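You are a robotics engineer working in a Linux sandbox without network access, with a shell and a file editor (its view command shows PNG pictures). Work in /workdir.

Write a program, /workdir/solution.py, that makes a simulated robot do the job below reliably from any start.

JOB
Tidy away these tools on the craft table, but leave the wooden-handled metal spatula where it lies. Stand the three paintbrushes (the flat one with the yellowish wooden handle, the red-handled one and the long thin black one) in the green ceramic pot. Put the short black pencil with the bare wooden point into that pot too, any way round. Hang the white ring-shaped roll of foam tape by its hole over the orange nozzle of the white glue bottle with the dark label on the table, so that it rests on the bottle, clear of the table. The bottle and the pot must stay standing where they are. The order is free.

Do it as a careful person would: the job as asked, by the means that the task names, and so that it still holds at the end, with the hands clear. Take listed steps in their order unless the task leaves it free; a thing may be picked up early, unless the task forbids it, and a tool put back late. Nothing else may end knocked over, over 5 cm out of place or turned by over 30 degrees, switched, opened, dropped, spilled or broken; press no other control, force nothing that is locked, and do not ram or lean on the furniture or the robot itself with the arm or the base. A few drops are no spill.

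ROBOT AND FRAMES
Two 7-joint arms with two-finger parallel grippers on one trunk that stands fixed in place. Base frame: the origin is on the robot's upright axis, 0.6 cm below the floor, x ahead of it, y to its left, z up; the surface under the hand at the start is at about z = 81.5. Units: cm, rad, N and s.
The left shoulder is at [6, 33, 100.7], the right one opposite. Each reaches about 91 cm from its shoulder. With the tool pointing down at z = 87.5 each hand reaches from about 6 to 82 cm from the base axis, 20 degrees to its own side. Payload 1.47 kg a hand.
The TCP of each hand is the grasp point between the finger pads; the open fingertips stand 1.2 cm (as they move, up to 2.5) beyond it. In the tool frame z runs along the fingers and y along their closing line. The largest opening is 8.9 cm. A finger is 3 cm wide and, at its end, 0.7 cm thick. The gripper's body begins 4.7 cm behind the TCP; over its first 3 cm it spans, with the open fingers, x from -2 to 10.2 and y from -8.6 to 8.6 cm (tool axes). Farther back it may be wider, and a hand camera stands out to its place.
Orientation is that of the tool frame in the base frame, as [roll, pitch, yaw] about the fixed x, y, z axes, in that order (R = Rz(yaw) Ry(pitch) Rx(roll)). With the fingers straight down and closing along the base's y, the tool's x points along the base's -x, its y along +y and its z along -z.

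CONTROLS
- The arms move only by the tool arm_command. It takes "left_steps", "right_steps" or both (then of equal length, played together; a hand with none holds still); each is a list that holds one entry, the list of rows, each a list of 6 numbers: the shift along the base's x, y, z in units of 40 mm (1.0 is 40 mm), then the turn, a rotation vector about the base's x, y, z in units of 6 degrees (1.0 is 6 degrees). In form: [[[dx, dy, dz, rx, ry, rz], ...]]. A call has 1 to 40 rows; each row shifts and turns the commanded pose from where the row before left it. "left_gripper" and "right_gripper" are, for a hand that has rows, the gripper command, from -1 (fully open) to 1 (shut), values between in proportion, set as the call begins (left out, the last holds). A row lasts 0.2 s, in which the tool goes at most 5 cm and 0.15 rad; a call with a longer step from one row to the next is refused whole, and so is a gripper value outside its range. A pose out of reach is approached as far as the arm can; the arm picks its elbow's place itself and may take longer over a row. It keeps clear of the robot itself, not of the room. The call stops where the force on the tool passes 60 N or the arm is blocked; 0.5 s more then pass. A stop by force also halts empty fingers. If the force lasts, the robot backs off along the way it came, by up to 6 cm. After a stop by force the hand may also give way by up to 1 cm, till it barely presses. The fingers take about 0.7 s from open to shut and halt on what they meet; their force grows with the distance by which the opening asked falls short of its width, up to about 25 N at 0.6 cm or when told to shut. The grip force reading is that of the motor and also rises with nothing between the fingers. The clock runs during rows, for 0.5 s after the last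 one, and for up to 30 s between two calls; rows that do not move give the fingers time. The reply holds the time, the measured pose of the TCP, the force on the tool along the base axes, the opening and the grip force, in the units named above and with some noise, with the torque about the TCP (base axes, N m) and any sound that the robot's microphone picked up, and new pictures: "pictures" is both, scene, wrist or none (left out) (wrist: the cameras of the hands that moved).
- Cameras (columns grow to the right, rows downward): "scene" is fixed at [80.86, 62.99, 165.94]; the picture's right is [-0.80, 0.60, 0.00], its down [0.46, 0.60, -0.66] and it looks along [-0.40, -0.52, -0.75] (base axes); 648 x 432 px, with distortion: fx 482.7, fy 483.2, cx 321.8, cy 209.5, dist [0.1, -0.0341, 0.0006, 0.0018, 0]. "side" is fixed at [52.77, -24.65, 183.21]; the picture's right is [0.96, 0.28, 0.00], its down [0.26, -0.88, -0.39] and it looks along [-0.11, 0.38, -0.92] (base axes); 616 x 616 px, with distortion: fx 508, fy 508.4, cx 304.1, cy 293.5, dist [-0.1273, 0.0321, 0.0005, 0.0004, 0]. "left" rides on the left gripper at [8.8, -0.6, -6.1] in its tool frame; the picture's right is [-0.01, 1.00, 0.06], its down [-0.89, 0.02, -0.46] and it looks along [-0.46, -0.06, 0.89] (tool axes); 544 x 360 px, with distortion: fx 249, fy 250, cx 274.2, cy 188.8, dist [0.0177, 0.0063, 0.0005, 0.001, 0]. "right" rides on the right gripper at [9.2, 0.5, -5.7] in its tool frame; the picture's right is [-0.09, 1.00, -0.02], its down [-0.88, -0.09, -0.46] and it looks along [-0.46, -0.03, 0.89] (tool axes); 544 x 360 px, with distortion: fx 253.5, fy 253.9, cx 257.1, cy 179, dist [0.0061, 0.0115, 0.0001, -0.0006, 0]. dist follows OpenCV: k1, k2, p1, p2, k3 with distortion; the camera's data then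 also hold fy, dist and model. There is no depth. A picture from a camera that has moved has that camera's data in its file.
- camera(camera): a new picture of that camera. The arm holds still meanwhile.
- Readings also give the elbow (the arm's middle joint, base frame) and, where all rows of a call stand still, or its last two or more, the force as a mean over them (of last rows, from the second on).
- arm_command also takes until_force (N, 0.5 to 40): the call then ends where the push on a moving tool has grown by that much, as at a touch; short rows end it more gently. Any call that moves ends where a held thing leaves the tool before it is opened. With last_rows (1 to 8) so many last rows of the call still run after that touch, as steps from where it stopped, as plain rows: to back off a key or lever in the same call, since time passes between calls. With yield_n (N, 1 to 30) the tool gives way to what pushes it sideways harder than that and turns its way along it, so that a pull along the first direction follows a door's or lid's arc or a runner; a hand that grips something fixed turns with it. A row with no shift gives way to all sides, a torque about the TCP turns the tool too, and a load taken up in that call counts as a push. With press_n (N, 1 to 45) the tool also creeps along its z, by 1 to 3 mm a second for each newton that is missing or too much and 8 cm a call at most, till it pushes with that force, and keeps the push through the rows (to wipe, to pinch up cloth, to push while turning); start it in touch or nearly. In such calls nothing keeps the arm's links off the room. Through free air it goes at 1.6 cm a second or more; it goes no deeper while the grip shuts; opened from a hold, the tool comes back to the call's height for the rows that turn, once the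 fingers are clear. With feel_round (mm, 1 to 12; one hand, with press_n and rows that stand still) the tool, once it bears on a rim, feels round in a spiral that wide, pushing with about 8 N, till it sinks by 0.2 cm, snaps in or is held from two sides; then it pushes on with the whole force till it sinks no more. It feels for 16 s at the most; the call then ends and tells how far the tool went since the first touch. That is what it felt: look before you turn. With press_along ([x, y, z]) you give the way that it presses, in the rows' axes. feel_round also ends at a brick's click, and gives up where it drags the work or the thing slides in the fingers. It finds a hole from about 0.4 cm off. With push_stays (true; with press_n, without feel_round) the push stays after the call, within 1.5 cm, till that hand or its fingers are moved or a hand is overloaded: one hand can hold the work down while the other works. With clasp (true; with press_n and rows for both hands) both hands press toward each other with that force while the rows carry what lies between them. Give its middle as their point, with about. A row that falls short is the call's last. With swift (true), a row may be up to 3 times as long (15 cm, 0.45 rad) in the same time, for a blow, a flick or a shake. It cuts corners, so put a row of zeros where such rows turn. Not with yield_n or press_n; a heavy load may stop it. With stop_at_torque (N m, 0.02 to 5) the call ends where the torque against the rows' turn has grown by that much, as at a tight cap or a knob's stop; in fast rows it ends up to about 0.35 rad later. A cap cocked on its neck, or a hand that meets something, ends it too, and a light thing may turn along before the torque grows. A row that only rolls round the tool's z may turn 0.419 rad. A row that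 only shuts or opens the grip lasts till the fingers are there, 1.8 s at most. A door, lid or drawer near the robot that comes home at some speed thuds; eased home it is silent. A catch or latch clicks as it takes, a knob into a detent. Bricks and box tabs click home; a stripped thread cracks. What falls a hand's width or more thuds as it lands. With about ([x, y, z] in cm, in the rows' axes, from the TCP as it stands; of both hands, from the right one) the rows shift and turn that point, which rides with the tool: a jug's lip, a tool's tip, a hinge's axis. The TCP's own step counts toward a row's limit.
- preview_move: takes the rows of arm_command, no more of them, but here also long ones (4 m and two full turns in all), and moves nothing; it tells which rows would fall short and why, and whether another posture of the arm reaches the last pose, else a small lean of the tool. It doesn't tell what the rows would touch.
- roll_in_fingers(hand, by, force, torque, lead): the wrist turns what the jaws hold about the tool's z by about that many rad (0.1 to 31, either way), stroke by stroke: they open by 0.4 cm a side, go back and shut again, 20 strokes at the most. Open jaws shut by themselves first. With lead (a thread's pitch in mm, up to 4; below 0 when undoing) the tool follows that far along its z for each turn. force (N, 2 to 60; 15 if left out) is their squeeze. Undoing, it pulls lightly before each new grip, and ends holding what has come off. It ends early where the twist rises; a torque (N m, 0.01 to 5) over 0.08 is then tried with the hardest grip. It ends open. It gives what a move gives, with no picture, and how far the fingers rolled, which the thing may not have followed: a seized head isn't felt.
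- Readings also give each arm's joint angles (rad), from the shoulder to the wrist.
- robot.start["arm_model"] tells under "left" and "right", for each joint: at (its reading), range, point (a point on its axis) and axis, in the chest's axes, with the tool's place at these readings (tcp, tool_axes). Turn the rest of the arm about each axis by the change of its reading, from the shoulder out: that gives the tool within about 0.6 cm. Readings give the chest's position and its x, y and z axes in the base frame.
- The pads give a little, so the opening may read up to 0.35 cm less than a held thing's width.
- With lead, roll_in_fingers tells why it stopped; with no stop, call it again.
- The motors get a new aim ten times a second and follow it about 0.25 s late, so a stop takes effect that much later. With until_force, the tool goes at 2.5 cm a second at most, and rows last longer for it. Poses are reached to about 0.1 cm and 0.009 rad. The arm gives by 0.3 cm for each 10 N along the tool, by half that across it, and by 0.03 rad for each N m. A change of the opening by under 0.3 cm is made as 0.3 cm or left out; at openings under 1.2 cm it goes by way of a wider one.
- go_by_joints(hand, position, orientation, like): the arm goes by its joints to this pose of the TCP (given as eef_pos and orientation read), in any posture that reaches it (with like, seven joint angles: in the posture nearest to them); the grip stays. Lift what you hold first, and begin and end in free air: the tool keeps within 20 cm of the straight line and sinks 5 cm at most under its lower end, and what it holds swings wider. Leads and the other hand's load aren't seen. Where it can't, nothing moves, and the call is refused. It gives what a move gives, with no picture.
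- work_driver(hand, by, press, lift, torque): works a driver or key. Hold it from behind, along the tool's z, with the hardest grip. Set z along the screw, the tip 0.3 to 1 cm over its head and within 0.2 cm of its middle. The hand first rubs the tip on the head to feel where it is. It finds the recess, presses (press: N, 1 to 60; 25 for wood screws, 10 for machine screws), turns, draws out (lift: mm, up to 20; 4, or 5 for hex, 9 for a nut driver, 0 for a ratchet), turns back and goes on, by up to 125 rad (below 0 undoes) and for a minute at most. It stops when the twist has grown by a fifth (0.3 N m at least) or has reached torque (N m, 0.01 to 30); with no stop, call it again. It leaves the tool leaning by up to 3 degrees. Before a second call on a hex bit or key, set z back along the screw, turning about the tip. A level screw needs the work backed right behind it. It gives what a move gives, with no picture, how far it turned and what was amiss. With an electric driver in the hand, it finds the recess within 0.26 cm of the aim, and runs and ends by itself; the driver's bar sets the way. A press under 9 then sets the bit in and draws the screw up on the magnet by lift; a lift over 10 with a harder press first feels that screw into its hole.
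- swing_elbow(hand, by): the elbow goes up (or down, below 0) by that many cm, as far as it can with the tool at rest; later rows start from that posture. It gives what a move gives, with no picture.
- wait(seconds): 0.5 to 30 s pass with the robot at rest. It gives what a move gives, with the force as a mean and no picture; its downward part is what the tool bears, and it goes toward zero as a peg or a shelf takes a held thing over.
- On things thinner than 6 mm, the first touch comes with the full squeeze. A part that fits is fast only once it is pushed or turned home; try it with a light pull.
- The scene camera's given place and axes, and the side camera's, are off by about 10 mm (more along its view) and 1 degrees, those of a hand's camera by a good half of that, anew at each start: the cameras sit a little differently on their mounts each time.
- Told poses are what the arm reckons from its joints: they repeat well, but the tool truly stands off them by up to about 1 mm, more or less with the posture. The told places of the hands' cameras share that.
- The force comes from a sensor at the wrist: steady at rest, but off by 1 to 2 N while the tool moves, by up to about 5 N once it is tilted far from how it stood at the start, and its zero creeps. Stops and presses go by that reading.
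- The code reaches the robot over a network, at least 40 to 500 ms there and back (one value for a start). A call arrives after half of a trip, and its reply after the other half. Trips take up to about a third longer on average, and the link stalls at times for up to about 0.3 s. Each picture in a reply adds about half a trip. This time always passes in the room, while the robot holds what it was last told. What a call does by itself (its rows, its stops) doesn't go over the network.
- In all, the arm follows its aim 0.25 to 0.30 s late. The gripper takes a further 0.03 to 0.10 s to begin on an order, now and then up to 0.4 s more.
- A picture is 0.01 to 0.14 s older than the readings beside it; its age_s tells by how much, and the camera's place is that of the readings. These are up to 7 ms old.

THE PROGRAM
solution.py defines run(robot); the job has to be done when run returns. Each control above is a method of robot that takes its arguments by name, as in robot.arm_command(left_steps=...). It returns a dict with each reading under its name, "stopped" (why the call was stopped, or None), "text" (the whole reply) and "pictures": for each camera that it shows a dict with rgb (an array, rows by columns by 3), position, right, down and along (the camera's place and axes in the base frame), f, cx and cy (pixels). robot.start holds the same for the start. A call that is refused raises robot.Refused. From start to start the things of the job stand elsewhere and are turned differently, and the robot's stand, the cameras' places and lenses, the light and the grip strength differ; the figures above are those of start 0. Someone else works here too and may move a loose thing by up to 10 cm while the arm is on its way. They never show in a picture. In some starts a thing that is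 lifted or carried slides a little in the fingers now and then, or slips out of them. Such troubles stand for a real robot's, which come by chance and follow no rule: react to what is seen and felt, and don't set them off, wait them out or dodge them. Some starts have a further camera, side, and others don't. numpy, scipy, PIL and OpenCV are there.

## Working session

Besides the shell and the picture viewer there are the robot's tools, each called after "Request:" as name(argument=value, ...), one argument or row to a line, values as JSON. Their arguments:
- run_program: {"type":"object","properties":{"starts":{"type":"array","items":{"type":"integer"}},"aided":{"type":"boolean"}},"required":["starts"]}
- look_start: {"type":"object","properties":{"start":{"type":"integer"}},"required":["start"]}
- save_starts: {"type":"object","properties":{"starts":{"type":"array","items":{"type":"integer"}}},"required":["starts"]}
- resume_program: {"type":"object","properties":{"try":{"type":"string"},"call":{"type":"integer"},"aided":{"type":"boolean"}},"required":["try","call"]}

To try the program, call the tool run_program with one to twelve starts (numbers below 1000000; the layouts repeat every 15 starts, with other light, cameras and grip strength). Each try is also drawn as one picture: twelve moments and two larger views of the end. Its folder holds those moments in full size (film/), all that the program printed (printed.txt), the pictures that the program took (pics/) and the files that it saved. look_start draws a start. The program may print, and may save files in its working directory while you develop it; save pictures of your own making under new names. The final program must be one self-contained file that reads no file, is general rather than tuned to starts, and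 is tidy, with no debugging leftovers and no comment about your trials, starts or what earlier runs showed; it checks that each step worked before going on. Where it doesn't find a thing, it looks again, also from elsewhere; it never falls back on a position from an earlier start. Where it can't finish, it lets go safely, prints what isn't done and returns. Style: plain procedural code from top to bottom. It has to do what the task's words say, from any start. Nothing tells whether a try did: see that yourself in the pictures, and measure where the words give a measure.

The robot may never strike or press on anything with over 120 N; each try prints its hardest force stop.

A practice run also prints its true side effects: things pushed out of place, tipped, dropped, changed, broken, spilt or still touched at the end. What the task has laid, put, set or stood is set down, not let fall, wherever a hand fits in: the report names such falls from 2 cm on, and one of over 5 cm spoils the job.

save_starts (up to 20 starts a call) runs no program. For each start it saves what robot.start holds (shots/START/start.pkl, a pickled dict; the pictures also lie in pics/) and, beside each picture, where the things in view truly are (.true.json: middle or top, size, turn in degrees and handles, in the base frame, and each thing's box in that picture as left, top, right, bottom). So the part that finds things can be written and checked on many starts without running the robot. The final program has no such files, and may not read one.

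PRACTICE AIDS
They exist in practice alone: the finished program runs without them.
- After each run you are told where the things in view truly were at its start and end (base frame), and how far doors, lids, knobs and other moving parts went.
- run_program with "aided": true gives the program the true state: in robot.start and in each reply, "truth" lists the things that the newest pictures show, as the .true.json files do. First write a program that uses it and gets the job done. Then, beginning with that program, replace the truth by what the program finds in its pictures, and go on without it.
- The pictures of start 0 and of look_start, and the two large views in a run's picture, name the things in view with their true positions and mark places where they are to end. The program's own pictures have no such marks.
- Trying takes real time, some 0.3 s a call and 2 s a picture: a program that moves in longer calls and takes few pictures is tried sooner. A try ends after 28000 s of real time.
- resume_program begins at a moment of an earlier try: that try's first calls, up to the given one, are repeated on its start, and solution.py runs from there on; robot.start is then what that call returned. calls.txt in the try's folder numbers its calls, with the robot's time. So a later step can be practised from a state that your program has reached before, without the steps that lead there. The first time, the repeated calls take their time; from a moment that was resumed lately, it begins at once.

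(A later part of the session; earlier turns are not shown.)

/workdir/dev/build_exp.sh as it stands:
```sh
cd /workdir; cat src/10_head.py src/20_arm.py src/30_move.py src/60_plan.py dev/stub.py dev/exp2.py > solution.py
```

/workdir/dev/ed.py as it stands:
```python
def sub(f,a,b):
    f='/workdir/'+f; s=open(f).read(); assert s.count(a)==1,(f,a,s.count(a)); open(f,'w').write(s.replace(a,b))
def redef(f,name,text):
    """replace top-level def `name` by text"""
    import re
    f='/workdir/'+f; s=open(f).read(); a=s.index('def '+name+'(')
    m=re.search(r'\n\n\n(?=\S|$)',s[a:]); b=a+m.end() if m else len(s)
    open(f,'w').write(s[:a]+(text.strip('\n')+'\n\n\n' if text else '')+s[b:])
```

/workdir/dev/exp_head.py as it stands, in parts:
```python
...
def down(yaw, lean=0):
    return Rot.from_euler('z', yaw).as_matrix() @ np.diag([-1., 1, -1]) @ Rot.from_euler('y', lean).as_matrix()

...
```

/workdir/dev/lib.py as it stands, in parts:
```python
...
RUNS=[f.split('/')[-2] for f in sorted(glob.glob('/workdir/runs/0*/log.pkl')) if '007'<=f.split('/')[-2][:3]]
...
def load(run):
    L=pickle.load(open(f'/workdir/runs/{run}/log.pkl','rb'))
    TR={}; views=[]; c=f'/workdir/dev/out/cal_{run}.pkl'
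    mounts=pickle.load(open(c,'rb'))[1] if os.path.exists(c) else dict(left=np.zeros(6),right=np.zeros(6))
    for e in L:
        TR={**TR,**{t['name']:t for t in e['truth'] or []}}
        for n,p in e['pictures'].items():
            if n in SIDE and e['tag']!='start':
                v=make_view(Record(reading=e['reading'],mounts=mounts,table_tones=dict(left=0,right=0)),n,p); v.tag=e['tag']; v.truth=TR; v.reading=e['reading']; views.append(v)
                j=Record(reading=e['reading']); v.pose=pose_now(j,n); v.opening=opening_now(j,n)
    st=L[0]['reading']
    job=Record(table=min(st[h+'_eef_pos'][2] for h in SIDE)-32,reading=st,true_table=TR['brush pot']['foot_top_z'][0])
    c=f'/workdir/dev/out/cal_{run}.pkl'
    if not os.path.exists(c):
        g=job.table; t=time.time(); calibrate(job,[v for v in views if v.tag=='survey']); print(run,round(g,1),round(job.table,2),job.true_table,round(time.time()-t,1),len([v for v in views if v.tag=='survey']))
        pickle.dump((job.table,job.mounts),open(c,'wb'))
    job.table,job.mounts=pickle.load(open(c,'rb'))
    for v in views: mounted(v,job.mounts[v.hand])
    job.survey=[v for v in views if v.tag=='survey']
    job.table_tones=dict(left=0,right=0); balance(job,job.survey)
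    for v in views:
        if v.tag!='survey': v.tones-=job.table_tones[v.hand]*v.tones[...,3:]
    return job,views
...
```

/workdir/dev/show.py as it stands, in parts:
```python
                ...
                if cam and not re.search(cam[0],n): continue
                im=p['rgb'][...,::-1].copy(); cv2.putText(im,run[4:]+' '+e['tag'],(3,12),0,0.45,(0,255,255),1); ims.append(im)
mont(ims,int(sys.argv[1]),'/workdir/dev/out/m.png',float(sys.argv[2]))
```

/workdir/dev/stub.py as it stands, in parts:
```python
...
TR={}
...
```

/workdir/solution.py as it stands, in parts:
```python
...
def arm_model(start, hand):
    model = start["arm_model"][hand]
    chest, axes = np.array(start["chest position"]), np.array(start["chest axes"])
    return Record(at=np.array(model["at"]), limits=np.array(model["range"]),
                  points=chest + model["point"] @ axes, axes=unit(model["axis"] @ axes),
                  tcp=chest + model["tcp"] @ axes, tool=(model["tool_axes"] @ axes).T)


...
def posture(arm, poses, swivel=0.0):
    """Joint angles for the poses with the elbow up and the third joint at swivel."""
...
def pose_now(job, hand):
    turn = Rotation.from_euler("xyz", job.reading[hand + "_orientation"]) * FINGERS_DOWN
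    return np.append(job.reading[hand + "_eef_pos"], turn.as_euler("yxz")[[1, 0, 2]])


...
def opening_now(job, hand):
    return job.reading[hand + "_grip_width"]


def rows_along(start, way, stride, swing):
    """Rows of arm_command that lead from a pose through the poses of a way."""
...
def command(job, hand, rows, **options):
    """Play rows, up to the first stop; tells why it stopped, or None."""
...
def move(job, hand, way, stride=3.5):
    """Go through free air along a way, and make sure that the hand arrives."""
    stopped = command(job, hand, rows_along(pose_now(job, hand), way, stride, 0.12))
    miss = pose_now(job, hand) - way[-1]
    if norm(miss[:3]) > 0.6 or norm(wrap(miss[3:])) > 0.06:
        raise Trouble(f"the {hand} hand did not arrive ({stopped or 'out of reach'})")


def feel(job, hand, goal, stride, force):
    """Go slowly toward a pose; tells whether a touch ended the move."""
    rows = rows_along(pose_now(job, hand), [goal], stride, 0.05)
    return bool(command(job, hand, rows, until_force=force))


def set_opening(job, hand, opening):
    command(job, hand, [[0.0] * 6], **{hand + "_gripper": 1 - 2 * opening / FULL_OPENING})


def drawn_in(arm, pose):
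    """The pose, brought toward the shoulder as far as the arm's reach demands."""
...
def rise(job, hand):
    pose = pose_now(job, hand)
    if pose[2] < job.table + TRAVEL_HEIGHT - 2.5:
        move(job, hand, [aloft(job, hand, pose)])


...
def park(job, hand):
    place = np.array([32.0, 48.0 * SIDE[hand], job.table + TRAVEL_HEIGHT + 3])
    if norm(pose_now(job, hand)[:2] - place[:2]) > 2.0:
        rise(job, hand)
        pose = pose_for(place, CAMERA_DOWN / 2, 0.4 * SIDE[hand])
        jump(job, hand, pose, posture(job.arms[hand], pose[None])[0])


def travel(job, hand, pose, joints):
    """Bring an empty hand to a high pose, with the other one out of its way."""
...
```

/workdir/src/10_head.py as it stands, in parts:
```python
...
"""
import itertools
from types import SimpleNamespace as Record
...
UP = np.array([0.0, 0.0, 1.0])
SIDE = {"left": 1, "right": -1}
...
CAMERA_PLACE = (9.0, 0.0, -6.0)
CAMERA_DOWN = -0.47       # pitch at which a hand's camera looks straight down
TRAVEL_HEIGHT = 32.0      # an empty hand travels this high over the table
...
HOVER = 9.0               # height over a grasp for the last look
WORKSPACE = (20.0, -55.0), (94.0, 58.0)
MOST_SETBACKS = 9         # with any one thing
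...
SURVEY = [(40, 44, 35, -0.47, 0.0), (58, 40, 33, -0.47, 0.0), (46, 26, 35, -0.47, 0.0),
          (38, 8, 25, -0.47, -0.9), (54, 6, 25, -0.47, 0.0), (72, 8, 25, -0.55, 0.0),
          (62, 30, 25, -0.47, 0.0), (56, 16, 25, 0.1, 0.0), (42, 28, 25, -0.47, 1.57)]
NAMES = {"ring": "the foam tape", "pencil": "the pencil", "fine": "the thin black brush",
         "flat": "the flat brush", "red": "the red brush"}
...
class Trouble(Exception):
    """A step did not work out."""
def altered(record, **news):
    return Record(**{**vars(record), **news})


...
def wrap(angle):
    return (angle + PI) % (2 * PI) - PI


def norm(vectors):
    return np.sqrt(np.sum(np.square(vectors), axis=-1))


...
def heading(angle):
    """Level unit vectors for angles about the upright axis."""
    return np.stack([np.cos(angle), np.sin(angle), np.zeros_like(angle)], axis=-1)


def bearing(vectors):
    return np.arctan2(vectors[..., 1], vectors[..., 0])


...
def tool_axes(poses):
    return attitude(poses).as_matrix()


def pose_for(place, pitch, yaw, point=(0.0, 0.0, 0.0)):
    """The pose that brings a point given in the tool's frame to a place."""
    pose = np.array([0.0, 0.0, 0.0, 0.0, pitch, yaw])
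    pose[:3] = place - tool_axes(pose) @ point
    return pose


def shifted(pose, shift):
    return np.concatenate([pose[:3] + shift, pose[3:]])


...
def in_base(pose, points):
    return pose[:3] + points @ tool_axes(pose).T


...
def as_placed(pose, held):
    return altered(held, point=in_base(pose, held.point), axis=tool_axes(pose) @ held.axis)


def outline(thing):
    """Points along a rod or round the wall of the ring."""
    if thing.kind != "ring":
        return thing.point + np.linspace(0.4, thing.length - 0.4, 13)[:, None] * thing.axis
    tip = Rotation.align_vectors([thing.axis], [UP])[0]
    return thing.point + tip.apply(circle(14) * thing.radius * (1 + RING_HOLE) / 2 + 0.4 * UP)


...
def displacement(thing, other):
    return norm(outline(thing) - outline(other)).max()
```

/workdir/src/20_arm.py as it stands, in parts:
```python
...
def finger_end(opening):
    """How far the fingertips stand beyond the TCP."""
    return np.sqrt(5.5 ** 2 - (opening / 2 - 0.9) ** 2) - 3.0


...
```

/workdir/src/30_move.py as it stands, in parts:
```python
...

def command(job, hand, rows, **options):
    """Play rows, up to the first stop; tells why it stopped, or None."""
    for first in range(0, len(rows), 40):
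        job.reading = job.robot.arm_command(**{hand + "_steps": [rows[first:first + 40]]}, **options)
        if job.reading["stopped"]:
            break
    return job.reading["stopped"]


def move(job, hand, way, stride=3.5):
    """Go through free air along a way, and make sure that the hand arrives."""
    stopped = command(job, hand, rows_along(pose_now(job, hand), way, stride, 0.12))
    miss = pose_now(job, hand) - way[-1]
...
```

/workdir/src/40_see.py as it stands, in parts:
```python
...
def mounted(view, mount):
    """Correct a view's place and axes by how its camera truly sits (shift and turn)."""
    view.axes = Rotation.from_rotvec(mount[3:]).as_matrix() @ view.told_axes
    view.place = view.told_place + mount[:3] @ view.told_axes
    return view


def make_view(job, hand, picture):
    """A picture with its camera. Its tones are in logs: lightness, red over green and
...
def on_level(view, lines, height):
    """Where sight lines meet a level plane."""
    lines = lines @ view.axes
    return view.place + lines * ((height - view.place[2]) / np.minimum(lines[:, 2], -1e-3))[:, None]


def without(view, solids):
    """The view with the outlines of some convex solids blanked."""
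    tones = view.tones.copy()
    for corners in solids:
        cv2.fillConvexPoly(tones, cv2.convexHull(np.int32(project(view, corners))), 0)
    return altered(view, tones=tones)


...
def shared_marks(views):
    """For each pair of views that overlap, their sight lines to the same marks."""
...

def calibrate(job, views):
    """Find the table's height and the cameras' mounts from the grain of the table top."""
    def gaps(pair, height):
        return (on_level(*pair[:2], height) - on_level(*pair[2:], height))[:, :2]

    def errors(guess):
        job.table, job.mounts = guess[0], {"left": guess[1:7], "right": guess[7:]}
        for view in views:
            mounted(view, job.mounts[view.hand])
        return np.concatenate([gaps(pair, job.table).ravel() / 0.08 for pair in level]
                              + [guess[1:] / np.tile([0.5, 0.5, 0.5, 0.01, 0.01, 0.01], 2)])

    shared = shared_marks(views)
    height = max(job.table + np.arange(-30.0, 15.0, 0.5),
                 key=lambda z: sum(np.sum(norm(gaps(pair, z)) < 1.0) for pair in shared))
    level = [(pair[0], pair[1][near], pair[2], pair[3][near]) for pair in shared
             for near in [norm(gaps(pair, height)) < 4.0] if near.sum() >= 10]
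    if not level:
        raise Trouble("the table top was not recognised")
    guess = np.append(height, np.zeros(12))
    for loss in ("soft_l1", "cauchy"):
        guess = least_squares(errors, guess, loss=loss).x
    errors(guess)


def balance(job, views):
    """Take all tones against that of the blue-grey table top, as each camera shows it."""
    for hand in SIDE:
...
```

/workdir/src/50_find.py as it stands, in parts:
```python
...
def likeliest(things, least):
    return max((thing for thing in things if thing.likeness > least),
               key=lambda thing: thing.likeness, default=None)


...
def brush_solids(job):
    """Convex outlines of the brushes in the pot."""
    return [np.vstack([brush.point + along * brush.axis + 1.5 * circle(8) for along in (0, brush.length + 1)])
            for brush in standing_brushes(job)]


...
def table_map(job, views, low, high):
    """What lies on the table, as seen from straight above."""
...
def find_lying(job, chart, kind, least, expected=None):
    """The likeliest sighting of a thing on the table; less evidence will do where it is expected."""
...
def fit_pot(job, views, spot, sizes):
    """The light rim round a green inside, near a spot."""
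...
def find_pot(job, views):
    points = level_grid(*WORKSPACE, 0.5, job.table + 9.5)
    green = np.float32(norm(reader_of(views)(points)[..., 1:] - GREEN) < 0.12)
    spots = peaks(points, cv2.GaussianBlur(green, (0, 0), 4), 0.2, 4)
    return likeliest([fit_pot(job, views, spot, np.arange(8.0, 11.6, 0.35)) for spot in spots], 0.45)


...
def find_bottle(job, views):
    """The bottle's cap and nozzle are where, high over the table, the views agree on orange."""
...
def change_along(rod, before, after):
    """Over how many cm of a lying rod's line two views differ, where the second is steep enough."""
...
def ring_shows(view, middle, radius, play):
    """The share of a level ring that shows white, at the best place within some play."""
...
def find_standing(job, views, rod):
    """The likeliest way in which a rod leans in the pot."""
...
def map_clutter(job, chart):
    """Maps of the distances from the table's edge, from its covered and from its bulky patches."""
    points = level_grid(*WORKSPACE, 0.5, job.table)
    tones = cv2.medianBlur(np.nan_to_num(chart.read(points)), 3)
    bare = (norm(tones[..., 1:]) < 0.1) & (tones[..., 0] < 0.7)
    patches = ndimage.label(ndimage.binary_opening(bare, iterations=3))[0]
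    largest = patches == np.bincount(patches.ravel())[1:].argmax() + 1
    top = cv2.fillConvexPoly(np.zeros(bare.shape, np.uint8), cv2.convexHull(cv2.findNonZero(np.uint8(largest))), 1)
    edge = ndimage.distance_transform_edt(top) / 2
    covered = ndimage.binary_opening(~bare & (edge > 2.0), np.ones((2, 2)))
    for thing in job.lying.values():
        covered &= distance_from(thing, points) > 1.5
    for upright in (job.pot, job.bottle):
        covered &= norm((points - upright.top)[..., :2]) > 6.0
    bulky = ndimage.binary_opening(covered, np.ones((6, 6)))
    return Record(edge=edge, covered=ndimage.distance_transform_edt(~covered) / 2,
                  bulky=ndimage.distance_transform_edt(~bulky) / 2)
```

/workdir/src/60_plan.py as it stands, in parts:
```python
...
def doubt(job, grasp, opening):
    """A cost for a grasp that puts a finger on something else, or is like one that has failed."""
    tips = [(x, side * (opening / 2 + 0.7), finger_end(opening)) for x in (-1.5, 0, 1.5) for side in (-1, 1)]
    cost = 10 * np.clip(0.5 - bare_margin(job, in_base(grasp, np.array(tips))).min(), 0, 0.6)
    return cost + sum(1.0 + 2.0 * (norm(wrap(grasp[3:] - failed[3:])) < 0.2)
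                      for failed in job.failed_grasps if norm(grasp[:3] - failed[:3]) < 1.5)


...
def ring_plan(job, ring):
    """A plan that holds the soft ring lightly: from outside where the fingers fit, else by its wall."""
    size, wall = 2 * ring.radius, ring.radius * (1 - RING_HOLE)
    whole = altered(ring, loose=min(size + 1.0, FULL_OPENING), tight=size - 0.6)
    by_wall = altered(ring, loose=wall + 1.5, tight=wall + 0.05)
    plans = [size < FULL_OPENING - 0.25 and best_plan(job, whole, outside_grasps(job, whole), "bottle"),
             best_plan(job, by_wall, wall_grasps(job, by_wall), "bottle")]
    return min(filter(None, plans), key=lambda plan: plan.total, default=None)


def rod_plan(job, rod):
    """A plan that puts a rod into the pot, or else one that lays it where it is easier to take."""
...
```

View /workdir/dev/out/m.png

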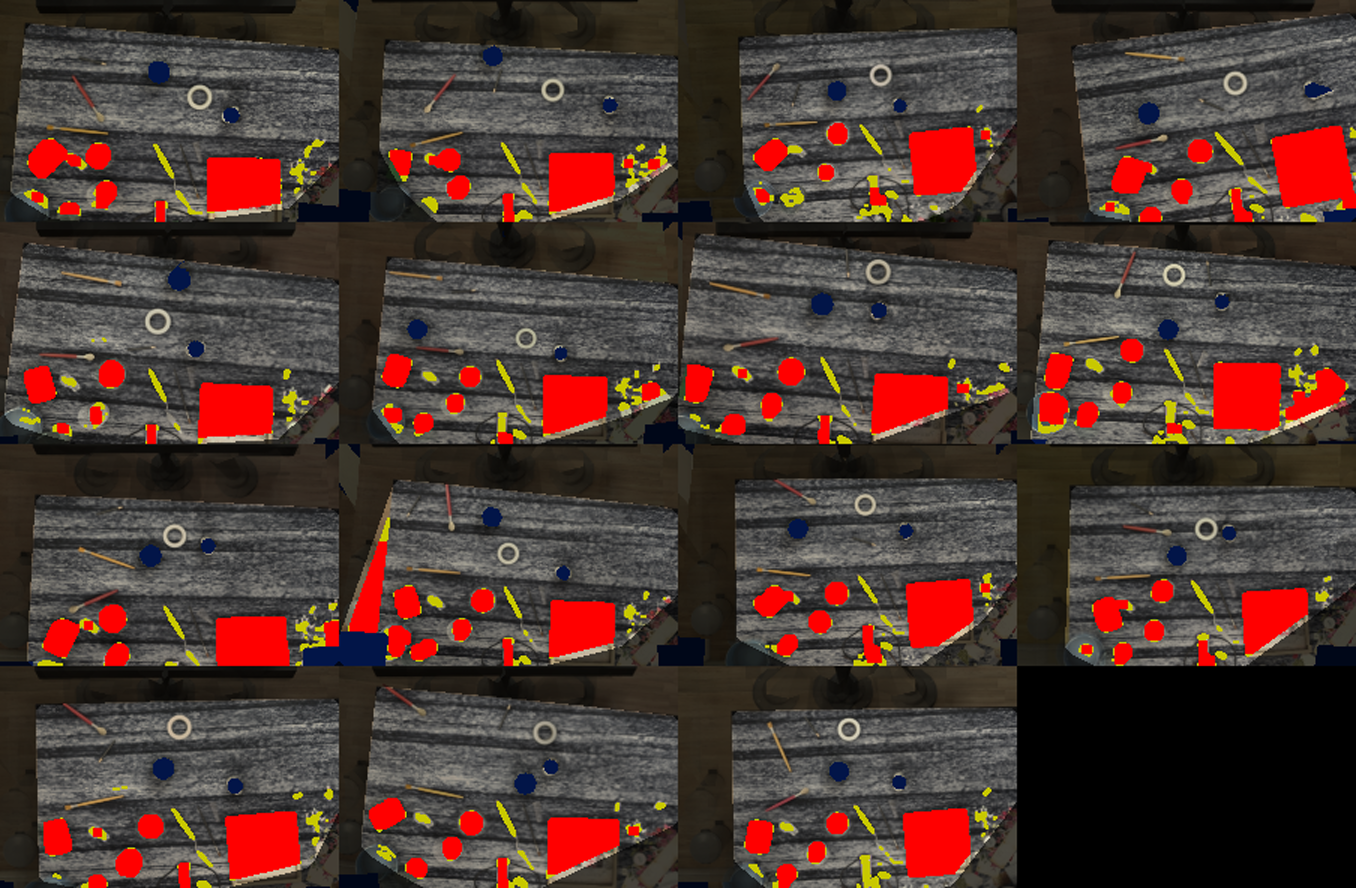

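```bash
cd /workdir && python - <<'E'
import sys; sys.path.insert(0,'/workdir/dev')
from ed import *
sub('src/50_find.py','np.nan_to_num(chart.read(points)), 3)','np.nan_to_num(chart.read(points), nan=1.0), 3)')
E
cat > src/70_job.py <<'E'
# ---------------------------------------------------------------- looking

def look(job, hand):
    return make_view(job, hand, job.robot.camera(camera=hand)["pictures"][hand])


def look_from(job, hand, poses):
    travel(job, hand, poses[0], posture(job.arms[hand], poses[0][None])[0])
    views = [look(job, hand)]
    for pose in poses[1:]:
        move(job, hand, [pose])
        views.append(look(job, hand))
    return views


def survey_poses(job, hand):
    """The poses for a look over the table, a little different each time."""
    shift = 3.5 * heading(2.4 * job.surveys) * min(job.surveys, 1) + job.table * UP
    return [drawn_in(job.arms[hand], pose_for(shift + [x, y * SIDE[hand], z], pitch, yaw * SIDE[hand]))
            for x, y, z, pitch, yaw in SURVEY]


def survey(job):
    """Look over the whole table with both hands, and note where everything is."""
    views = [view for hand in SIDE for view in look_from(job, hand, survey_poses(job, hand))]
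    if not job.surveys:
        calibrate(job, views)
        balance(job, views)
    job.surveys += 1
    clear_views = [without(view, brush_solids(job)) for view in views]
    job.pot = find_pot(job, clear_views) or job.pot
    job.bottle = find_bottle(job, clear_views) or job.bottle
    if not (job.pot and job.bottle):
        raise Trouble("the pot or the bottle was not found")
    chart = table_map(job, views, *WORKSPACE)
    job.lying = {}
    for kind in reversed(NAMES):
        least = 0.45 if kind in job.missed else 0.65 if kind in ("ring", "pencil") else 0.55
        thing = find_lying(job, chart, kind, least)
        if thing:
            job.lying[kind] = thing
            job.placed.pop(kind, None)
    job.missed = [kind for kind in NAMES if kind not in job.lying and kind not in job.placed]
    job.maps = map_clutter(job, chart)


def seen_in_place(job, hand, thing):
    """Look down on the bottle or the pot: the thing as it is seen there, or None."""
    top = (job.bottle if thing.kind == "ring" else job.pot).top
    places = [[top[0] - 3, top[1] + aside, job.table + 42] for aside in (6 * SIDE[hand], -6 * SIDE[hand])]
    views = look_from(job, hand, [drawn_in(job.arms[hand], pose_for(place, CAMERA_DOWN, 0.0, CAMERA_PLACE))
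                                  for place in places])
    if thing.kind == "ring":
        middle = top - 0.35 * (top[2] - job.table) * UP
        shown = min(ring_shows(view, middle, thing.radius, 1.0) for view in views)
        return altered(thing, point=middle, axis=UP) if shown > 0.8 else None
    pot = fit_pot(job, views, top, [top[2] - job.table])
    if pot.likeness > 0.45:
        job.pot.top[:2] = pot.top[:2]
    return likeliest([find_standing(job, views, thing)], 0.34)


# ---------------------------------------------------------------- handling

def come_over(job, plan):
    """Hover over the grasp with open fingers; gives the thing as now seen, and the last view."""
    expected = as_placed(plan.grasp, plan.held)
    travel(job, plan.hand, plan.top, plan.top_joints)
    set_opening(job, plan.hand, plan.held.loose)
    views = [look(job, plan.hand)]
    move(job, plan.hand, [plan.hover])
    views.append(look(job, plan.hand))
    middle = outline(expected).mean(axis=0)
    chart = table_map(job, views, middle - 20, middle + 20)
    return find_lying(job, chart, expected.kind, 0.55, expected), views[-1]


def corrected_grasp(plan, seen):
    """The planned grasp, carried along to where the thing is seen."""
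    expected = as_placed(plan.grasp, plan.held)
    turn = 0.0 if seen.kind == "ring" else wrap(bearing(seen.axis) - bearing(expected.axis))
    return pose_for(seen.point, plan.grasp[4], plan.grasp[5] + turn, plan.held.point)


def still_there(thing, before, after):
    if thing.kind == "ring":
        return ring_shows(after, thing.point + 0.6 * UP, thing.radius, 0.3) > 0.65
    return change_along(thing, before, after) < 4.0


def check_hold(job, plan):
    """Make sure that the thing is between the fingers: a rod by the opening, the ring by sight."""
    held = plan.held
    if held.kind == "ring":
        middle = in_base(pose_now(job, plan.hand), held.point) + 0.6 * UP
        holds = ring_shows(look(job, plan.hand), middle, held.radius, 0.6) > 0.6
    else:
        holds = 0.5 * held.width < opening_now(job, plan.hand) < held.width + 0.35
    if not holds:
        raise Trouble("it is not in the fingers")


def pick_up(job, plan, seen, view):
    """Lower the fingertips to the table round the thing, shut them and lift it."""
    hand, held = plan.hand, plan.held
    reach_less = (finger_end(held.tight) - finger_end(held.loose)) * tool_axes(plan.grasp)[:, 2]
    touch = shifted(plan.grasp, reach_less)
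    move(job, hand, [shifted(touch, 3 * UP), shifted(touch, UP)], 2.5)
    feel(job, hand, shifted(touch, -0.5 * UP), 0.08, 3.0)
    if pose_now(job, hand)[2] > touch[2] + 0.45:
        raise Trouble("a finger met something above the table")
    if not still_there(seen, view, look(job, hand)):
        raise Trouble("it has moved")
    if norm(reach_less) > 0.1:
        move(job, hand, [shifted(pose_now(job, hand), 0.1 * UP - reach_less)])
    plan.grasp = pose_now(job, hand)
    job.way_back[hand] = [plan.grasp]
    set_opening(job, hand, held.tight)
    check_hold(job, plan)


def carry(job, plan):
    for pose in plan.way:
        if norm(pose - job.way_back[plan.hand][0]) > 0.01:
            move(job, plan.hand, [pose], 3.0)
            job.way_back[plan.hand].insert(0, pose)
    check_hold(job, plan)


def set_down(job, plan):
    """Lower the thing until it rests, let go and draw back; gives the thing as it was left."""
    hand, held = plan.hand, plan.held
    if plan.target == "table":
        move(job, hand, [shifted(plan.down, 2 * UP)], 2.5)
    stride, force = {"table": (0.1, 3.0), "pot": (0.35, 3.0), "bottle": (0.25, 2.0)}[plan.target]
    feel(job, hand, plan.down, stride, force)
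    if pose_now(job, hand)[2] > plan.down[2] + (2.5 if plan.target == "bottle" else 1.8):
        raise Trouble("it did not go all the way down")
    left = as_placed(pose_now(job, hand), held)
    set_opening(job, hand, opening_now(job, hand) + 1.1)
    job.way_back[hand] = []
    move(job, hand, [plan.away], 2.0)
    rise(job, hand)
    return left


def back_off(job, hand):
    """Lay whatever the hand may hold back where it was taken, and lift the hand clear."""
    way, job.way_back[hand] = job.way_back[hand], []
    if way and opening_now(job, hand) > 0.25:
        command(job, hand, rows_along(pose_now(job, hand), way[:-1] + [shifted(way[-1], 4 * UP)], 2.5, 0.1))
        feel(job, hand, way[-1], 0.15, 4.0)
        set_opening(job, hand, opening_now(job, hand) + 1.3)
    if pose_now(job, hand)[2] < job.table + HOVER:
        move(job, hand, [shifted(pose_now(job, hand), HOVER * UP)])
    rise(job, hand)


def put_away(job, thing):
    """One try at a thing. Afterwards it is noted as placed or as lying, or else must be looked for."""
    kind = thing.kind
    plan = ring_plan(job, thing) if kind == "ring" else rod_plan(job, thing)
    if not plan:
        job.lying[kind] = thing
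        job.setbacks[kind] += 2
        raise Trouble("no hand has room to take it")
    seen, view = come_over(job, plan)
    if not seen:
        raise Trouble("it is no longer where it was")
    if displacement(seen, thing) > 1.2:
        job.lying[kind] = seen
        raise Trouble("it has moved")
    plan.grasp = corrected_grasp(plan, seen)
    job.failed_grasps.append(plan.grasp)
    pick_up(job, plan, seen, view)
    carry(job, plan)
    job.brought[kind] = thing
    left = set_down(job, plan)
    if plan.target == "table":
        job.lying[kind] = altered(left, point=np.append(left.point[:2], thing.point[2]),
                                  axis=heading(bearing(left.axis)))
        job.laid_anew.add(kind)
    else:
        job.placed[kind] = left
        job.placed[kind] = seen_in_place(job, plan.hand, left) or left


# ---------------------------------------------------------------- the job

def tidy(job):
    """Work until a last look over the table shows nothing more that can be done."""
    calibrate(job, look_from(job, "left", survey_poses(job, "left")[:3]))
    checked = False
    while job.surveys < 15:
        waiting = [kind for kind in NAMES if kind not in job.placed and job.setbacks[kind] < MOST_SETBACKS]
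        if checked and not waiting:
            return
        kind = min(waiting, key=lambda kind: job.setbacks[kind] // 3, default=None)
        try:
            checked = not waiting or any(kind not in job.lying for kind in waiting)
            if checked:
                survey(job)
                for kind in job.missed:
                    job.setbacks[kind] += 3
            else:
                job.least_room = 0.5 if job.setbacks[kind] < 3 else 0.15
                put_away(job, job.lying.pop(kind))
        except (Trouble, job.robot.Refused) as trouble:
            print(f"Setback with {NAMES.get(kind, 'the last look')}: {trouble}.")
            job.setbacks[kind] += 1
            for hand in SIDE:
                back_off(job, hand)


def run(robot):
    start = robot.start
    job = Record(robot=robot, reading=start, arms={hand: arm_model(start, hand) for hand in SIDE},
                 table=min(start[hand + "_eef_pos"][2] for hand in SIDE) - TRAVEL_HEIGHT,
                 mounts={hand: np.zeros(6) for hand in SIDE}, table_tones=dict.fromkeys(SIDE, 0),
                 way_back={hand: [] for hand in SIDE}, surveys=0, pot=None, bottle=None,
                 lying={}, placed={}, brought={}, missed=[], laid_anew=set(), failed_grasps=[], setbacks=Counter())
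    try:
        tidy(job)
        for hand in SIDE:
            park(job, hand)
    except (Trouble, robot.Refused) as trouble:
        print(f"Cannot go on: {trouble}.")
    undone = [name for kind, name in NAMES.items() if kind not in job.placed]
    print("Not put away: " + ", ".join(undone) + "." if undone else "All is put away.")
E
sed -i 's/^import itertools$/import itertools\nfrom collections import Counter/' src/10_head.py
cat > dev/spy.py <<'E'


# ======== debug wrappers (dev only)
import pickle, time, builtins, traceback
LOG=[]; J=[None]; TAG=['start']
np.set_printoptions(precision=2,suppress=True,linewidth=200)
def dbg(*a):
    with open('dbg.txt','a') as f: builtins.print(*[round(float(x),2) if isinstance(x,(float,np.floating)) else x for x in a],file=f)
def print(*a):
    dbg('PRINT',*a)
    if not a[0].startswith('Setback'): builtins.print(*a)
def spy(name,after=None,before=None):
    f=globals()[name]
    def g(*a,**k):
        if before: before(*a,**k)
        t=time.process_time(); r=f(*a,**k); spy.dt=time.process_time()-t
        if after: after(r,*a,**k)
        return r
    globals()[name]=g
def tag(s): TAG[0]=s
def sh(t): return None if not t else (t.kind,t.point,round(float(np.degrees(bearing(t.axis)))),round(float(t.likeness),2),round(float(getattr(t,'radius',0)),2))
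def _view(r,job,hand,p):
    p={**p,'rgb':cv2.imencode('.png',p['rgb'])[1]}
    LOG.append(dict(tag=TAG[0],pictures={hand:p},truth=None,reading={k:v for k,v in job.reading.items() if k not in('pictures','truth','arm_model')}))
spy('make_view',_view)
spy('calibrate',lambda r,job,v:dbg('CAL',job.table,job.mounts['left'],job.mounts['right']))
spy('survey',lambda r,job:dbg('SURVEYED',job.missed,'T',job.reading['t']),lambda job:tag('survey' if not job.surveys else f'again{job.surveys}'))
spy('find_pot',lambda r,*a:dbg(' pot',r and (r.top,round(r.radius,2),round(float(r.likeness),2))))
spy('find_bottle',lambda r,*a:dbg(' bottle',r and r.top))
def _cands(name):
    f=globals()[name]
    def g(*a):
        r=list(f(*a)); _cands.last=sorted((round(float(t.likeness),2) for t in r),reverse=True)[:1]; return r
    globals()[name]=g
_cands('rod_candidates'); _cands('ring_candidates')
spy('find_lying',lambda r,job,c,k,least,e=None:dbg(' found' if not e else '  hover',TAG[0],k,sh(r),_cands.last,round(displacement(r,e),2) if r and e else ''))
for n in('ring_plan','rod_plan'): spy(n,lambda p,job,t:(tag(t.kind+' hover'),dbg('PLAN',t.kind,p and (p.hand,p.target,p.grasp,round(p.cost,1),round(p.total,1),round(p.held.loose,1)),'cpu',spy.dt,'T',job.reading['t']),LOG.append(dict(tag='plan '+t.kind,pictures={},truth=None,state=pickle.dumps((altered(job,robot=None,reading=None),t,p))))))
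spy('pick_up',None,lambda job,p,*a:tag(p.held.kind+' down'))
spy('carry',None,lambda job,p,*a:tag(p.held.kind+' over'))
spy('seen_in_place',lambda r,job,h,t:dbg('  INPLACE',t.kind,bool(r),'pot',job.pot.top),lambda job,h,t:tag(t.kind+' after'))
spy('find_standing',lambda r,*a:dbg('  standing',r.kind,r.likeness))
spy('ring_shows',lambda r,*a:dbg('  ring_shows',TAG[0],r))
spy('change_along',lambda r,*a:dbg('  change',TAG[0],r))
spy('feel',lambda r,job,h,g,*a:dbg('  feel',TAG[0],job.reading['stopped'],(pose_now(job,h)-g)[:3],np.array(job.reading[h+'_wrist_force'])))
spy('set_opening',lambda r,job,h,o:dbg('  grip',TAG[0],float(o),opening_now(job,h),job.reading[h+'_gripper_force']))
spy('check_hold',None,lambda job,p:dbg('  hold',TAG[0],opening_now(job,p.hand),job.reading[p.hand+'_gripper_force']))
spy('back_off',None,lambda job,h:(tag('back'),job.way_back[h] and dbg('  BACK',h,pose_now(job,h),opening_now(job,h),len(job.way_back[h]),'T',job.reading['t'])))
_run=run
def run(robot):
    LOG.append(dict(tag='start',pictures={},truth=None,reading={k:v for k,v in robot.start.items() if k not in('pictures','truth')}))
    try: _run(robot)
    except Exception: dbg('CRASH',traceback.format_exc()); raise
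    finally: pickle.dump(LOG,open('log.pkl','wb'))
E
cat > dev/build.sh <<'E'
cd /workdir; if [ "$1" = final ]; then cat src/*.py > solution.py; else cat src/*.py dev/spy.py > solution.py; fi; python -m pyflakes solution.py 2>/dev/null; python -c "import ast;ast.parse(open('solution.py').read())"; wc -l solution.py
E
sh dev/build.sh; df -h /workdir | tail -1; du -sh runs; ls runs/010_start111
```

```text
1338 solution.py
/dev/vda        252G  3.8G   78G   5% /
2.2G	runs
calls.txt
dbg.txt
film
film.png
log.pkl
pics
printed.txt
solution.py
```

Request:
run_program(
  starts=[120],
)

```text
start 120: the program ran to its end; ended at 775 s after 462 calls; force stops 0; side effects: brush pot was pushed out of place; sponge was pushed out of place; picture: runs/014_start120/film.png
truly, at the start (base frame, cm): paste spatula middle [74.7, 19.0, 82.3], turned -140.0 degrees; flat paintbrush middle [38.5, -9.3, 81.9], turned 84.0 degrees; brush pot middle [57.5, -11.4, 86.4], turned 96.0 degrees; soft dusting brush middle [67.4, -13.7, 82.0], turned 102.0 degrees; fine paintbrush middle [71.4, 24.5, 81.8], turned 30.0 degrees; black pencil middle [54.6, 9.4, 81.8], turned -113.0 degrees; foam tape roll middle [47.6, 17.5, 81.9], turned 48.0 degrees; glue bottle middle [49.9, 43.0, 90.0], turned -149.0 degrees
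truly, at the end (base frame, cm): paste spatula middle [74.7, 19.0, 82.3], turned -140.0 degrees; flat paintbrush middle [75.6, -11.3, 90.6], turned 77.0 degrees; brush pot middle [75.7, -13.6, 86.4], turned 90.0 degrees; soft dusting brush middle [75.6, -18.2, 82.0], turned 18.0 degrees; fine paintbrush middle [77.8, -13.6, 90.1], turned -13.0 degrees; black pencil middle [75.6, -13.7, 85.7], turned 175.0 degrees; foam tape roll middle [50.0, 43.3, 92.4], turned 75.0 degrees; glue bottle middle [50.0, 43.0, 90.0], turned -148.0 degrees; paper hat cutout middle [53.4, 64.0, 81.6], turned 142.0 degrees; fox card middle [57.3, 60.2, 81.5], turned -34.0 degrees
Not put away: the red brush.
```

```bash
cd /workdir && cut -c1-190 runs/014_start120/dbg.txt | head -120; grep -c . runs/014_start120/dbg.txt
```

```text
CAL 67.53 [-0.03 -0.23 14.84  0.    0.    0.01] [0. 0. 0. 0. 0. 0.]
CAL 81.5 [-0.11 -0.07  0.74  0.    0.01  0.01] [ 0.33 -0.2  -0.35  0.    0.01 -0.01]
 pot (array([ 75.79, -13.76,  91.38]), np.float64(3.81), 0.69)
 bottle None
PRINT Setback with the foam tape: the pot or the bottle was not found.
 pot (array([ 75.77, -13.7 ,  91.24]), np.float64(3.77), 0.92)
 bottle [49.92 42.99 98.38]
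 found again1 red None [0.26] 
 found again1 flat ('flat', array([ 37.51, -18.91,  81.95]), 84, 0.94, 0.0) [0.94] 
 found again1 fine ('fine', array([63.42, 19.89, 81.8 ]), 30, 0.88, 0.0) [0.88] 
 found again1 pencil ('pencil', array([52.85,  5.18, 81.85]), 67, 0.85, 0.0) [0.85] 
 found again1 ring ('ring', array([47.54, 17.57, 81.5 ]), 0, 1.0, 3.91) [1.0] 
SURVEYED ['red'] T 125.4
 pot (array([ 75.74, -13.66,  91.27]), np.float64(3.78), 0.95)
 bottle [49.92 43.06 98.4 ]
 found again2 red None [0.21] 
 found again2 flat ('flat', array([ 37.5 , -18.98,  81.95]), 84, 0.95, 0.0) [0.95] 
 found again2 fine ('fine', array([63.45, 19.88, 81.8 ]), 30, 0.88, 0.0) [0.88] 
 found again2 pencil ('pencil', array([52.8 ,  5.05, 81.85]), 67, 0.85, 0.0) [0.85] 
 found again2 ring ('ring', array([47.51, 17.5 , 81.5 ]), 0, 1.0, 3.91) [1.0] 
SURVEYED ['red'] T 181.4
 pot (array([ 75.74, -13.7 ,  91.24]), np.float64(3.79), 0.95)
 bottle [49.9  42.96 98.36]
 found again3 red None [0.24] 
 found again3 flat ('flat', array([ 37.49, -18.88,  81.95]), 84, 0.94, 0.0) [0.94] 
 found again3 fine ('fine', array([63.45, 19.88, 81.8 ]), 30, 0.91, 0.0) [0.91] 
 found again3 pencil ('pencil', array([52.8 ,  5.05, 81.85]), 67, 0.87, 0.0) [0.87] 
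 found again3 ring ('ring', array([47.54, 17.52, 81.5 ]), 0, 1.0, 3.92) [1.0] 
SURVEYED ['red'] T 243.4
PLAN ring ('left', 'bottle', array([47.54, 17.52, 83.28,  0.  ,  0.  ,  0.  ]), np.float64(0.0), np.float64(1.1), np.float64(8.8)) cpu 1.19 T 243.4
  grip ring hover 8.83 8.89 0.1
  hover ring hover ring ('ring', array([47.41, 17.47, 81.5 ]), 0, 1.23, 3.96) [0.98] 0.18
  feel ring down stopped in row 16 (left hand): the force on the tool changed by as much as was asked; the commanded pose now lies on the row's line, as far along as the tool got [0.02 0.01 
  ring_shows ring down 0.34
PRINT Setback with the foam tape: it has moved.
 pot (array([ 75.82, -13.65,  91.14]), np.float64(3.8), 0.91)
 bottle [49.93 43.02 98.35]
 found again4 red None [0.24] 
 found again4 flat ('flat', array([ 37.56, -18.61,  81.95]), 84, 0.88, 0.0) [0.88] 
 found again4 fine ('fine', array([63.5 , 19.93, 81.8 ]), 30, 0.89, 0.0) [0.89] 
 found again4 pencil ('pencil', array([52.8 ,  5.11, 81.85]), 67, 0.83, 0.0) [0.83] 
 found again4 ring ('ring', array([46.6 , 12.23, 81.5 ]), 0, 0.99, 3.89) [0.99] 
SURVEYED ['red'] T 323.9
PLAN ring ('left', 'bottle', array([46.6 , 12.23, 83.29,  0.  ,  0.  ,  0.  ]), np.float64(0.0), np.float64(1.0), np.float64(8.8)) cpu 0.98 T 323.9
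  grip ring hover 8.78 8.89 0.0
  hover ring hover ring ('ring', array([46.44, 12.16, 81.5 ]), 0, 1.18, 3.95) [0.93] 0.22
  feel ring down stopped in row 16 (left hand): the force on the tool changed by as much as was asked; the commanded pose now lies on the row's line, as far along as the tool got [-0.09  0.0
  ring_shows ring down 1.0
  grip ring down 7.18 7.19 1.6
  hold ring down 7.19 1.6
  ring_shows ring down 1.0
PRINT Setback with the foam tape: the left hand stopped on its way (stopped in row 6 (left hand): the held thing left the tool; the commanded pose is now the measured one).
  BACK left [ 48.35  28.32 101.35  -0.     0.    -0.55] 7.13 3 T 363.6
  feel back None [ 0.02 -0.01  0.05] [-0.8  0.2 -0.2]
  grip back 8.43 8.4 0.0
 pot (array([ 75.78, -13.61,  91.25]), np.float64(3.77), 0.96)
 bottle [49.91 43.03 98.31]
 found again5 red None [0.22] 
 found again5 flat ('flat', array([ 37.5 , -18.96,  81.95]), 84, 0.93, 0.0) [0.93] 
 found again5 fine ('fine', array([63.42, 19.87, 81.8 ]), 30, 0.91, 0.0) [0.91] 
 found again5 pencil ('pencil', array([52.78,  5.04, 81.85]), 67, 0.86, 0.0) [0.86] 
 found again5 ring ('ring', array([47.97, 21.67, 81.5 ]), 0, 1.0, 3.89) [1.0] 
SURVEYED ['red'] T 426.5
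PLAN pencil ('right', 'pot', array([56.25, 13.05, 83.92,  0.  ,  0.  ,  1.16]), np.float64(0.0), np.float64(3.3), 1.8) cpu 2.25 T 426.5
  grip pencil hover 1.8 1.8 0.1
  hover pencil hover pencil ('pencil', array([52.85,  5.11, 81.85]), 67, 1.14, 0.0) [0.89] 0.11
  feel pencil down stopped in row 15 (right hand): the force on the tool changed by as much as was asked; the commanded pose now lies on the row's line, as far along as the tool got [-0.04  
  change pencil down 0.0
  grip pencil down 0.0 0.73 28.3
  hold pencil down 0.73 28.3
  hold pencil over 0.73 27.9
  feel pencil over None [ 0.09 -0.11  0.13] [-0.2  0.  -0.7]
  grip pencil over 1.83 1.8 0.0
  standing pencil 0.51
  INPLACE pencil True pot [ 75.69 -13.72  91.25]
PLAN fine ('left', 'pot', array([73.17, 25.5 , 83.92,  0.  ,  0.  ,  0.52]), np.float64(0.3), np.float64(1.2), 1.7) cpu 0.88 T 482.9
  grip fine hover 1.7 1.67 0.1
  hover fine hover fine ('fine', array([63.47, 19.88, 81.8 ]), 30, 1.15, 0.0) [0.9] 0.06
  feel fine down stopped in row 16 (left hand): the force on the tool changed by as much as was asked; the commanded pose now lies on the row's line, as far along as the tool got [ 0.01 -0.0
  change fine down 0.0
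  grip fine down 0.0 0.64 27.3
  hold fine down 0.64 27.3
  hold fine over 0.64 27.5
  feel fine over None [0.14 0.09 0.02] [0.2 1.1 2.6]
  grip fine over 1.74 1.67 0.1
  standing fine 0.5
  INPLACE fine True pot [ 75.84 -13.62  91.25]
PLAN flat ('right', 'pot', array([38.7 , -7.76, 83.92,  0.  ,  0.  ,  1.46]), np.float64(0.0), np.float64(2.4), 2.0) cpu 3.58 T 525.4
  grip flat hover 2.0 2.09 0.2
  hover flat hover flat ('flat', array([ 37.54, -18.85,  81.95]), 84, 1.15, 0.0) [0.9] 0.11
  feel flat down stopped in row 15 (right hand): the force on the tool changed by as much as was asked; the commanded pose now lies on the row's line, as far along as the tool got [-0.03 -0.
  change flat down 0.0
  grip flat down 0.0 0.92 27.9
  hold flat down 0.92 27.9
  hold flat over 0.92 27.4
  feel flat over None [-0.14  0.13  0.  ] [-0.5  0.6 -0.8]
  grip flat over 2.02 2.05 0.0
  standing flat 0.64
  INPLACE flat True pot [ 75.6  -13.79  91.25]
PLAN ring ('left', 'bottle', array([47.97, 21.67, 83.29,  0.  ,  0.  ,  0.  ]), np.float64(0.0), np.float64(1.1), np.float64(8.8)) cpu 1.2 T 572.2
  grip ring hover 8.78 8.76 0.1
  hover ring hover ring ('ring', array([47.85, 21.66, 81.5 ]), 0, 1.23, 3.96) [0.98] 0.18
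  feel ring down stopped in row 16 (left hand): the force on the tool changed by as much as was asked; the commanded pose now lies on the row's line, as far along as the tool got [ 0.03 -0.0
  ring_shows ring down 1.0
  grip ring down 7.18 7.24 2.1
  hold ring down 7.24 2.1
  ring_shows ring down 1.0
PRINT Setback with the foam tape: the left hand stopped on its way (stopped in row 5 (left hand): the held thing left the tool; the commanded pose is now the measured one).
  BACK left [ 48.03  21.67 106.32   0.     0.    -0.01] 7.15 2 T 596.2
  feel back stopped in row 25 (left hand): the force on the tool changed by as much as was asked; the commanded pose now lies on the row's line, as far along as the tool got [ 0.02 -0.05  0.
  grip back 8.49 8.47 0.1
 pot (array([ 75.82, -13.79,  91.2 ]), np.float64(3.86), 0.61)
 bottle [49.89 42.99 98.3 ]
 found again6 red None [0.22] 
 found again6 flat None [0.15] 
 found again6 fine None [0.16] 
 found again6 pencil None [0.29] 
 found again6 ring ('ring', array([48.18, 21.4 , 81.5 ]), 0, 1.0, 3.88) [1.0] 
SURVEYED ['red'] T 659.4
PLAN ring ('left', 'bottle', array([48.18, 21.4 , 83.3 ,  0.  ,  0.  ,  0.39]), np.float64(1.0), np.float64(2.1), np.float64(8.8)) cpu 1.31 T 659.4
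143
```

```bash
cd /workdir && cat > /tmp/e2.py <<'E'
import sys; sys.path.insert(0,'/workdir/dev')
from ed import *
H,A,M,S,F,P,J=['src/'+n for n in ('10_head.py','20_arm.py','30_move.py','40_see.py','50_find.py','60_plan.py','70_job.py')]
redef(S,'calibrate','''
def calibrate(job, views):
    """Find the table's height and the cameras' mounts from the grain of the table top."""
    def gaps(pair, height):
        return (on_level(*pair[:2], height) - on_level(*pair[2:], height))[:, :2]

    def misses(guess):
        job.table, job.mounts = guess[0], {"left": guess[1:7], "right": guess[7:]}
        for view in views:
            mounted(view, job.mounts[view.hand])
        return np.vstack([gaps(pair, job.table) for pair in level])

    def errors(guess, weights):
        return np.append(misses(guess) * weights[:, None], guess[1:] / np.repeat([0.5, 0.01] * 2, 3))

    shared = shared_marks(views)
    height = max(job.table + np.arange(-30.0, 15.0, 0.5),
                 key=lambda z: sum(np.sum(norm(gaps(pair, z)) < 1.0) for pair in shared))
    level = [(pair[0], pair[1][near], pair[2], pair[3][near]) for pair in shared
             for near in [norm(gaps(pair, height)) < 4.0] if near.sum() >= 10]
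    if not level:
        raise Trouble("the table top was not recognised")
    guess = np.append(height, np.zeros(12))
    for play in (2.0, 1.0, 0.5, 0.25, 0.15, 0.1, 0.1, 0.1):
        guess = least_squares(errors, guess, args=[1 / np.hypot(play, norm(misses(guess)))], x_scale="jac").x
    misses(guess)
''')
redef(M,'command','''
def command(job, hand, rows, **options):
    """Play rows, up to the first stop; tells why it stopped, or None."""
    for first in range(0, len(rows), 40):
        job.reading = job.robot.arm_command(**{hand + "_steps": [rows[first:first + 40]]}, **options)
        if job.reading["stopped"]:
            break
    if "left the tool" in str(job.reading["stopped"]):
        job.way_back[hand] = []
        raise Trouble("it slipped out of the fingers")
    return job.reading["stopped"]
''')
sub(P,'tight=size - 0.6','tight=size - 1.1')
sub(P,'or is like one that has failed','or is like one tried in vain')
sub(P,'''(norm(wrap(grasp[3:] - failed[3:])) < 0.2)
                      for failed in job.failed_grasps if norm(grasp[:3] - failed[:3]) < 1.5)''','''(norm(wrap(grasp[3:] - tried[3:])) < 0.2)
                      for tried in job.tried_grasps if norm(grasp[:3] - tried[:3]) < 1.5)''')
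sub(J,'''    if displacement(seen, thing) > 1.2:
        job.lying[kind] = seen
        raise Trouble("it has moved")
    plan.grasp = corrected_grasp(plan, seen)
    job.failed_grasps.append(plan.grasp)
    pick_up(job, plan, seen, view)
    carry(job, plan)
    job.brought[kind] = thing
''','''    job.lying[kind] = seen
    if displacement(seen, thing) > 1.2:
        return
    plan.grasp = corrected_grasp(plan, seen)
    job.tried_grasps.append(plan.grasp)
    pick_up(job, plan, seen, view)
    job.taken[kind] = job.lying.pop(kind)
    carry(job, plan)
''')
sub(J,'brought={}','taken={}')
sub(J,'failed_grasps=[]','tried_grasps=[]')
sub(J,'set_opening(job, hand, opening_now(job, hand) + 1.1)\n    job.way_back[hand] = []','job.way_back[hand] = []\n    let_go(job, hand)')
sub(J,'set_opening(job, hand, opening_now(job, hand) + 1.3)','let_go(job, hand)')
sub(J,'def set_down(job','''def let_go(job, hand):
    set_opening(job, hand, 1.15 * opening_now(job, hand) + 0.95)


def set_down(job''')
sub(J,'''    while job.surveys < 15:
''','''    for _ in range(MOST_TRIES):
''')
sub(H,'MOST_SETBACKS','MOST_TRIES = 80\nMOST_SETBACKS')
sub(J,'''                survey(job)
                for kind in job.missed:
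                    job.setbacks[kind] += 3
''','''                survey(job)
                look_for_missed(job)
''')
sub(J,'''# ---------------------------------------------------------------- handling''','''def look_for_missed(job):
    """A thing that is not on the table may have slipped from the fingers into its place."""
    for kind in job.missed:
        hand = "left" if (job.bottle if kind == "ring" else job.pot).top[1] > 0 else "right"
        thing = kind in job.taken and seen_in_place(job, hand, job.taken[kind])
        if thing:
            job.placed[kind] = thing
        else:
            job.setbacks[kind] += 3


# ---------------------------------------------------------------- handling''')
sub('dev/spy.py',"dbg('  feel',TAG[0],job.reading['stopped'],","dbg('  feel',TAG[0],bool(job.reading['stopped']),")
sub('dev/spy.py',"linewidth=200)","linewidth=200,legacy='1.25')")
sub('dev/lib.py',"            if n in SIDE and e['tag']!='start':\n","            if n in SIDE and e['tag']!='start':\n                if p['rgb'].ndim<3: p['rgb']=cv2.imdecode(p['rgb'],1)\n")
sub('dev/lib.py',",true_table=TR['brush pot']['foot_top_z'][0])",",true_table=TR and TR['brush pot']['foot_top_z'][0])")
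sub('dev/show.py',"im=p['rgb'][...,::-1]","im=(p['rgb'] if p['rgb'].ndim==3 else cv2.imdecode(p['rgb'],1))[...,::-1]")
E
python /tmp/e2.py; cat >> dev/ed.py <<'E'
H,A,M,S,F,P,J=['src/'+n for n in ('10_head.py','20_arm.py','30_move.py','40_see.py','50_find.py','60_plan.py','70_job.py')]
E
cat > dev/v15.py <<'E'
from lib import *
for r in [r for r in RUNS if r[:3] in('010','014')]+['009_start101','009_start105','009_start109']:
    job,views=load(r); old=job.table
    job.table=old+3; calibrate(job,job.survey[:3]); a=job.table; m=job.mounts[job.survey[0].hand]
    t=time.time(); calibrate(job,job.survey); print(r,job.true_table,round(old,2),round(a,2),m,round(job.table,2),round(time.time()-t,1))
E
cd dev; python v15.py
```

```text
010_start102 74.1 74.24 75.28 [ 0.16 -0.02 -0.06 -0.01 -0.    0.01] 74.24 4.1
010_start111 73.4 73.44 73.68 [-0.08  0.53  0.07  0.    0.01  0.01] 73.44 4.5
010_start112 74.1 74.07 75.05 [-0.17  0.08  0.06  0.01 -0.01 -0.  ] 74.07 4.4
010_start113 81.8 81.81 82.3 [ 0.07  0.46  0.05 -0.01  0.01  0.01] 81.81 4.1
010_start114 80.3 80.35 80.41 [ 0.71 -0.21 -0.05  0.    0.01  0.  ] 80.35 4.4
010_start115 73.0 73.04 72.92 [-0.29  0.22  0.02 -0.01 -0.    0.01] 73.04 5.0
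014_start120 82.3 81.5 {} 5.7 18
014_start120 {} 81.5 82.15 [ 0.06 -0.16  0.1  -0.    0.    0.01] 81.5 5.6
009_start101 82.8 82.82 83.8 [-0.11  0.98  0.08  0.   -0.01 -0.01] 82.82 4.4
009_start105 81.5 81.47 82.15 [-0.84  0.39  0.02 -0.   -0.   -0.  ] 81.48 4.8
009_start109 75.0 75.07 75.13 [-0.46  0.15  0.03 -0.   -0.01  0.  ] 75.07 4.7
```

```bash
cd /workdir && sh dev/build.sh
```

```text
1358 solution.py
```

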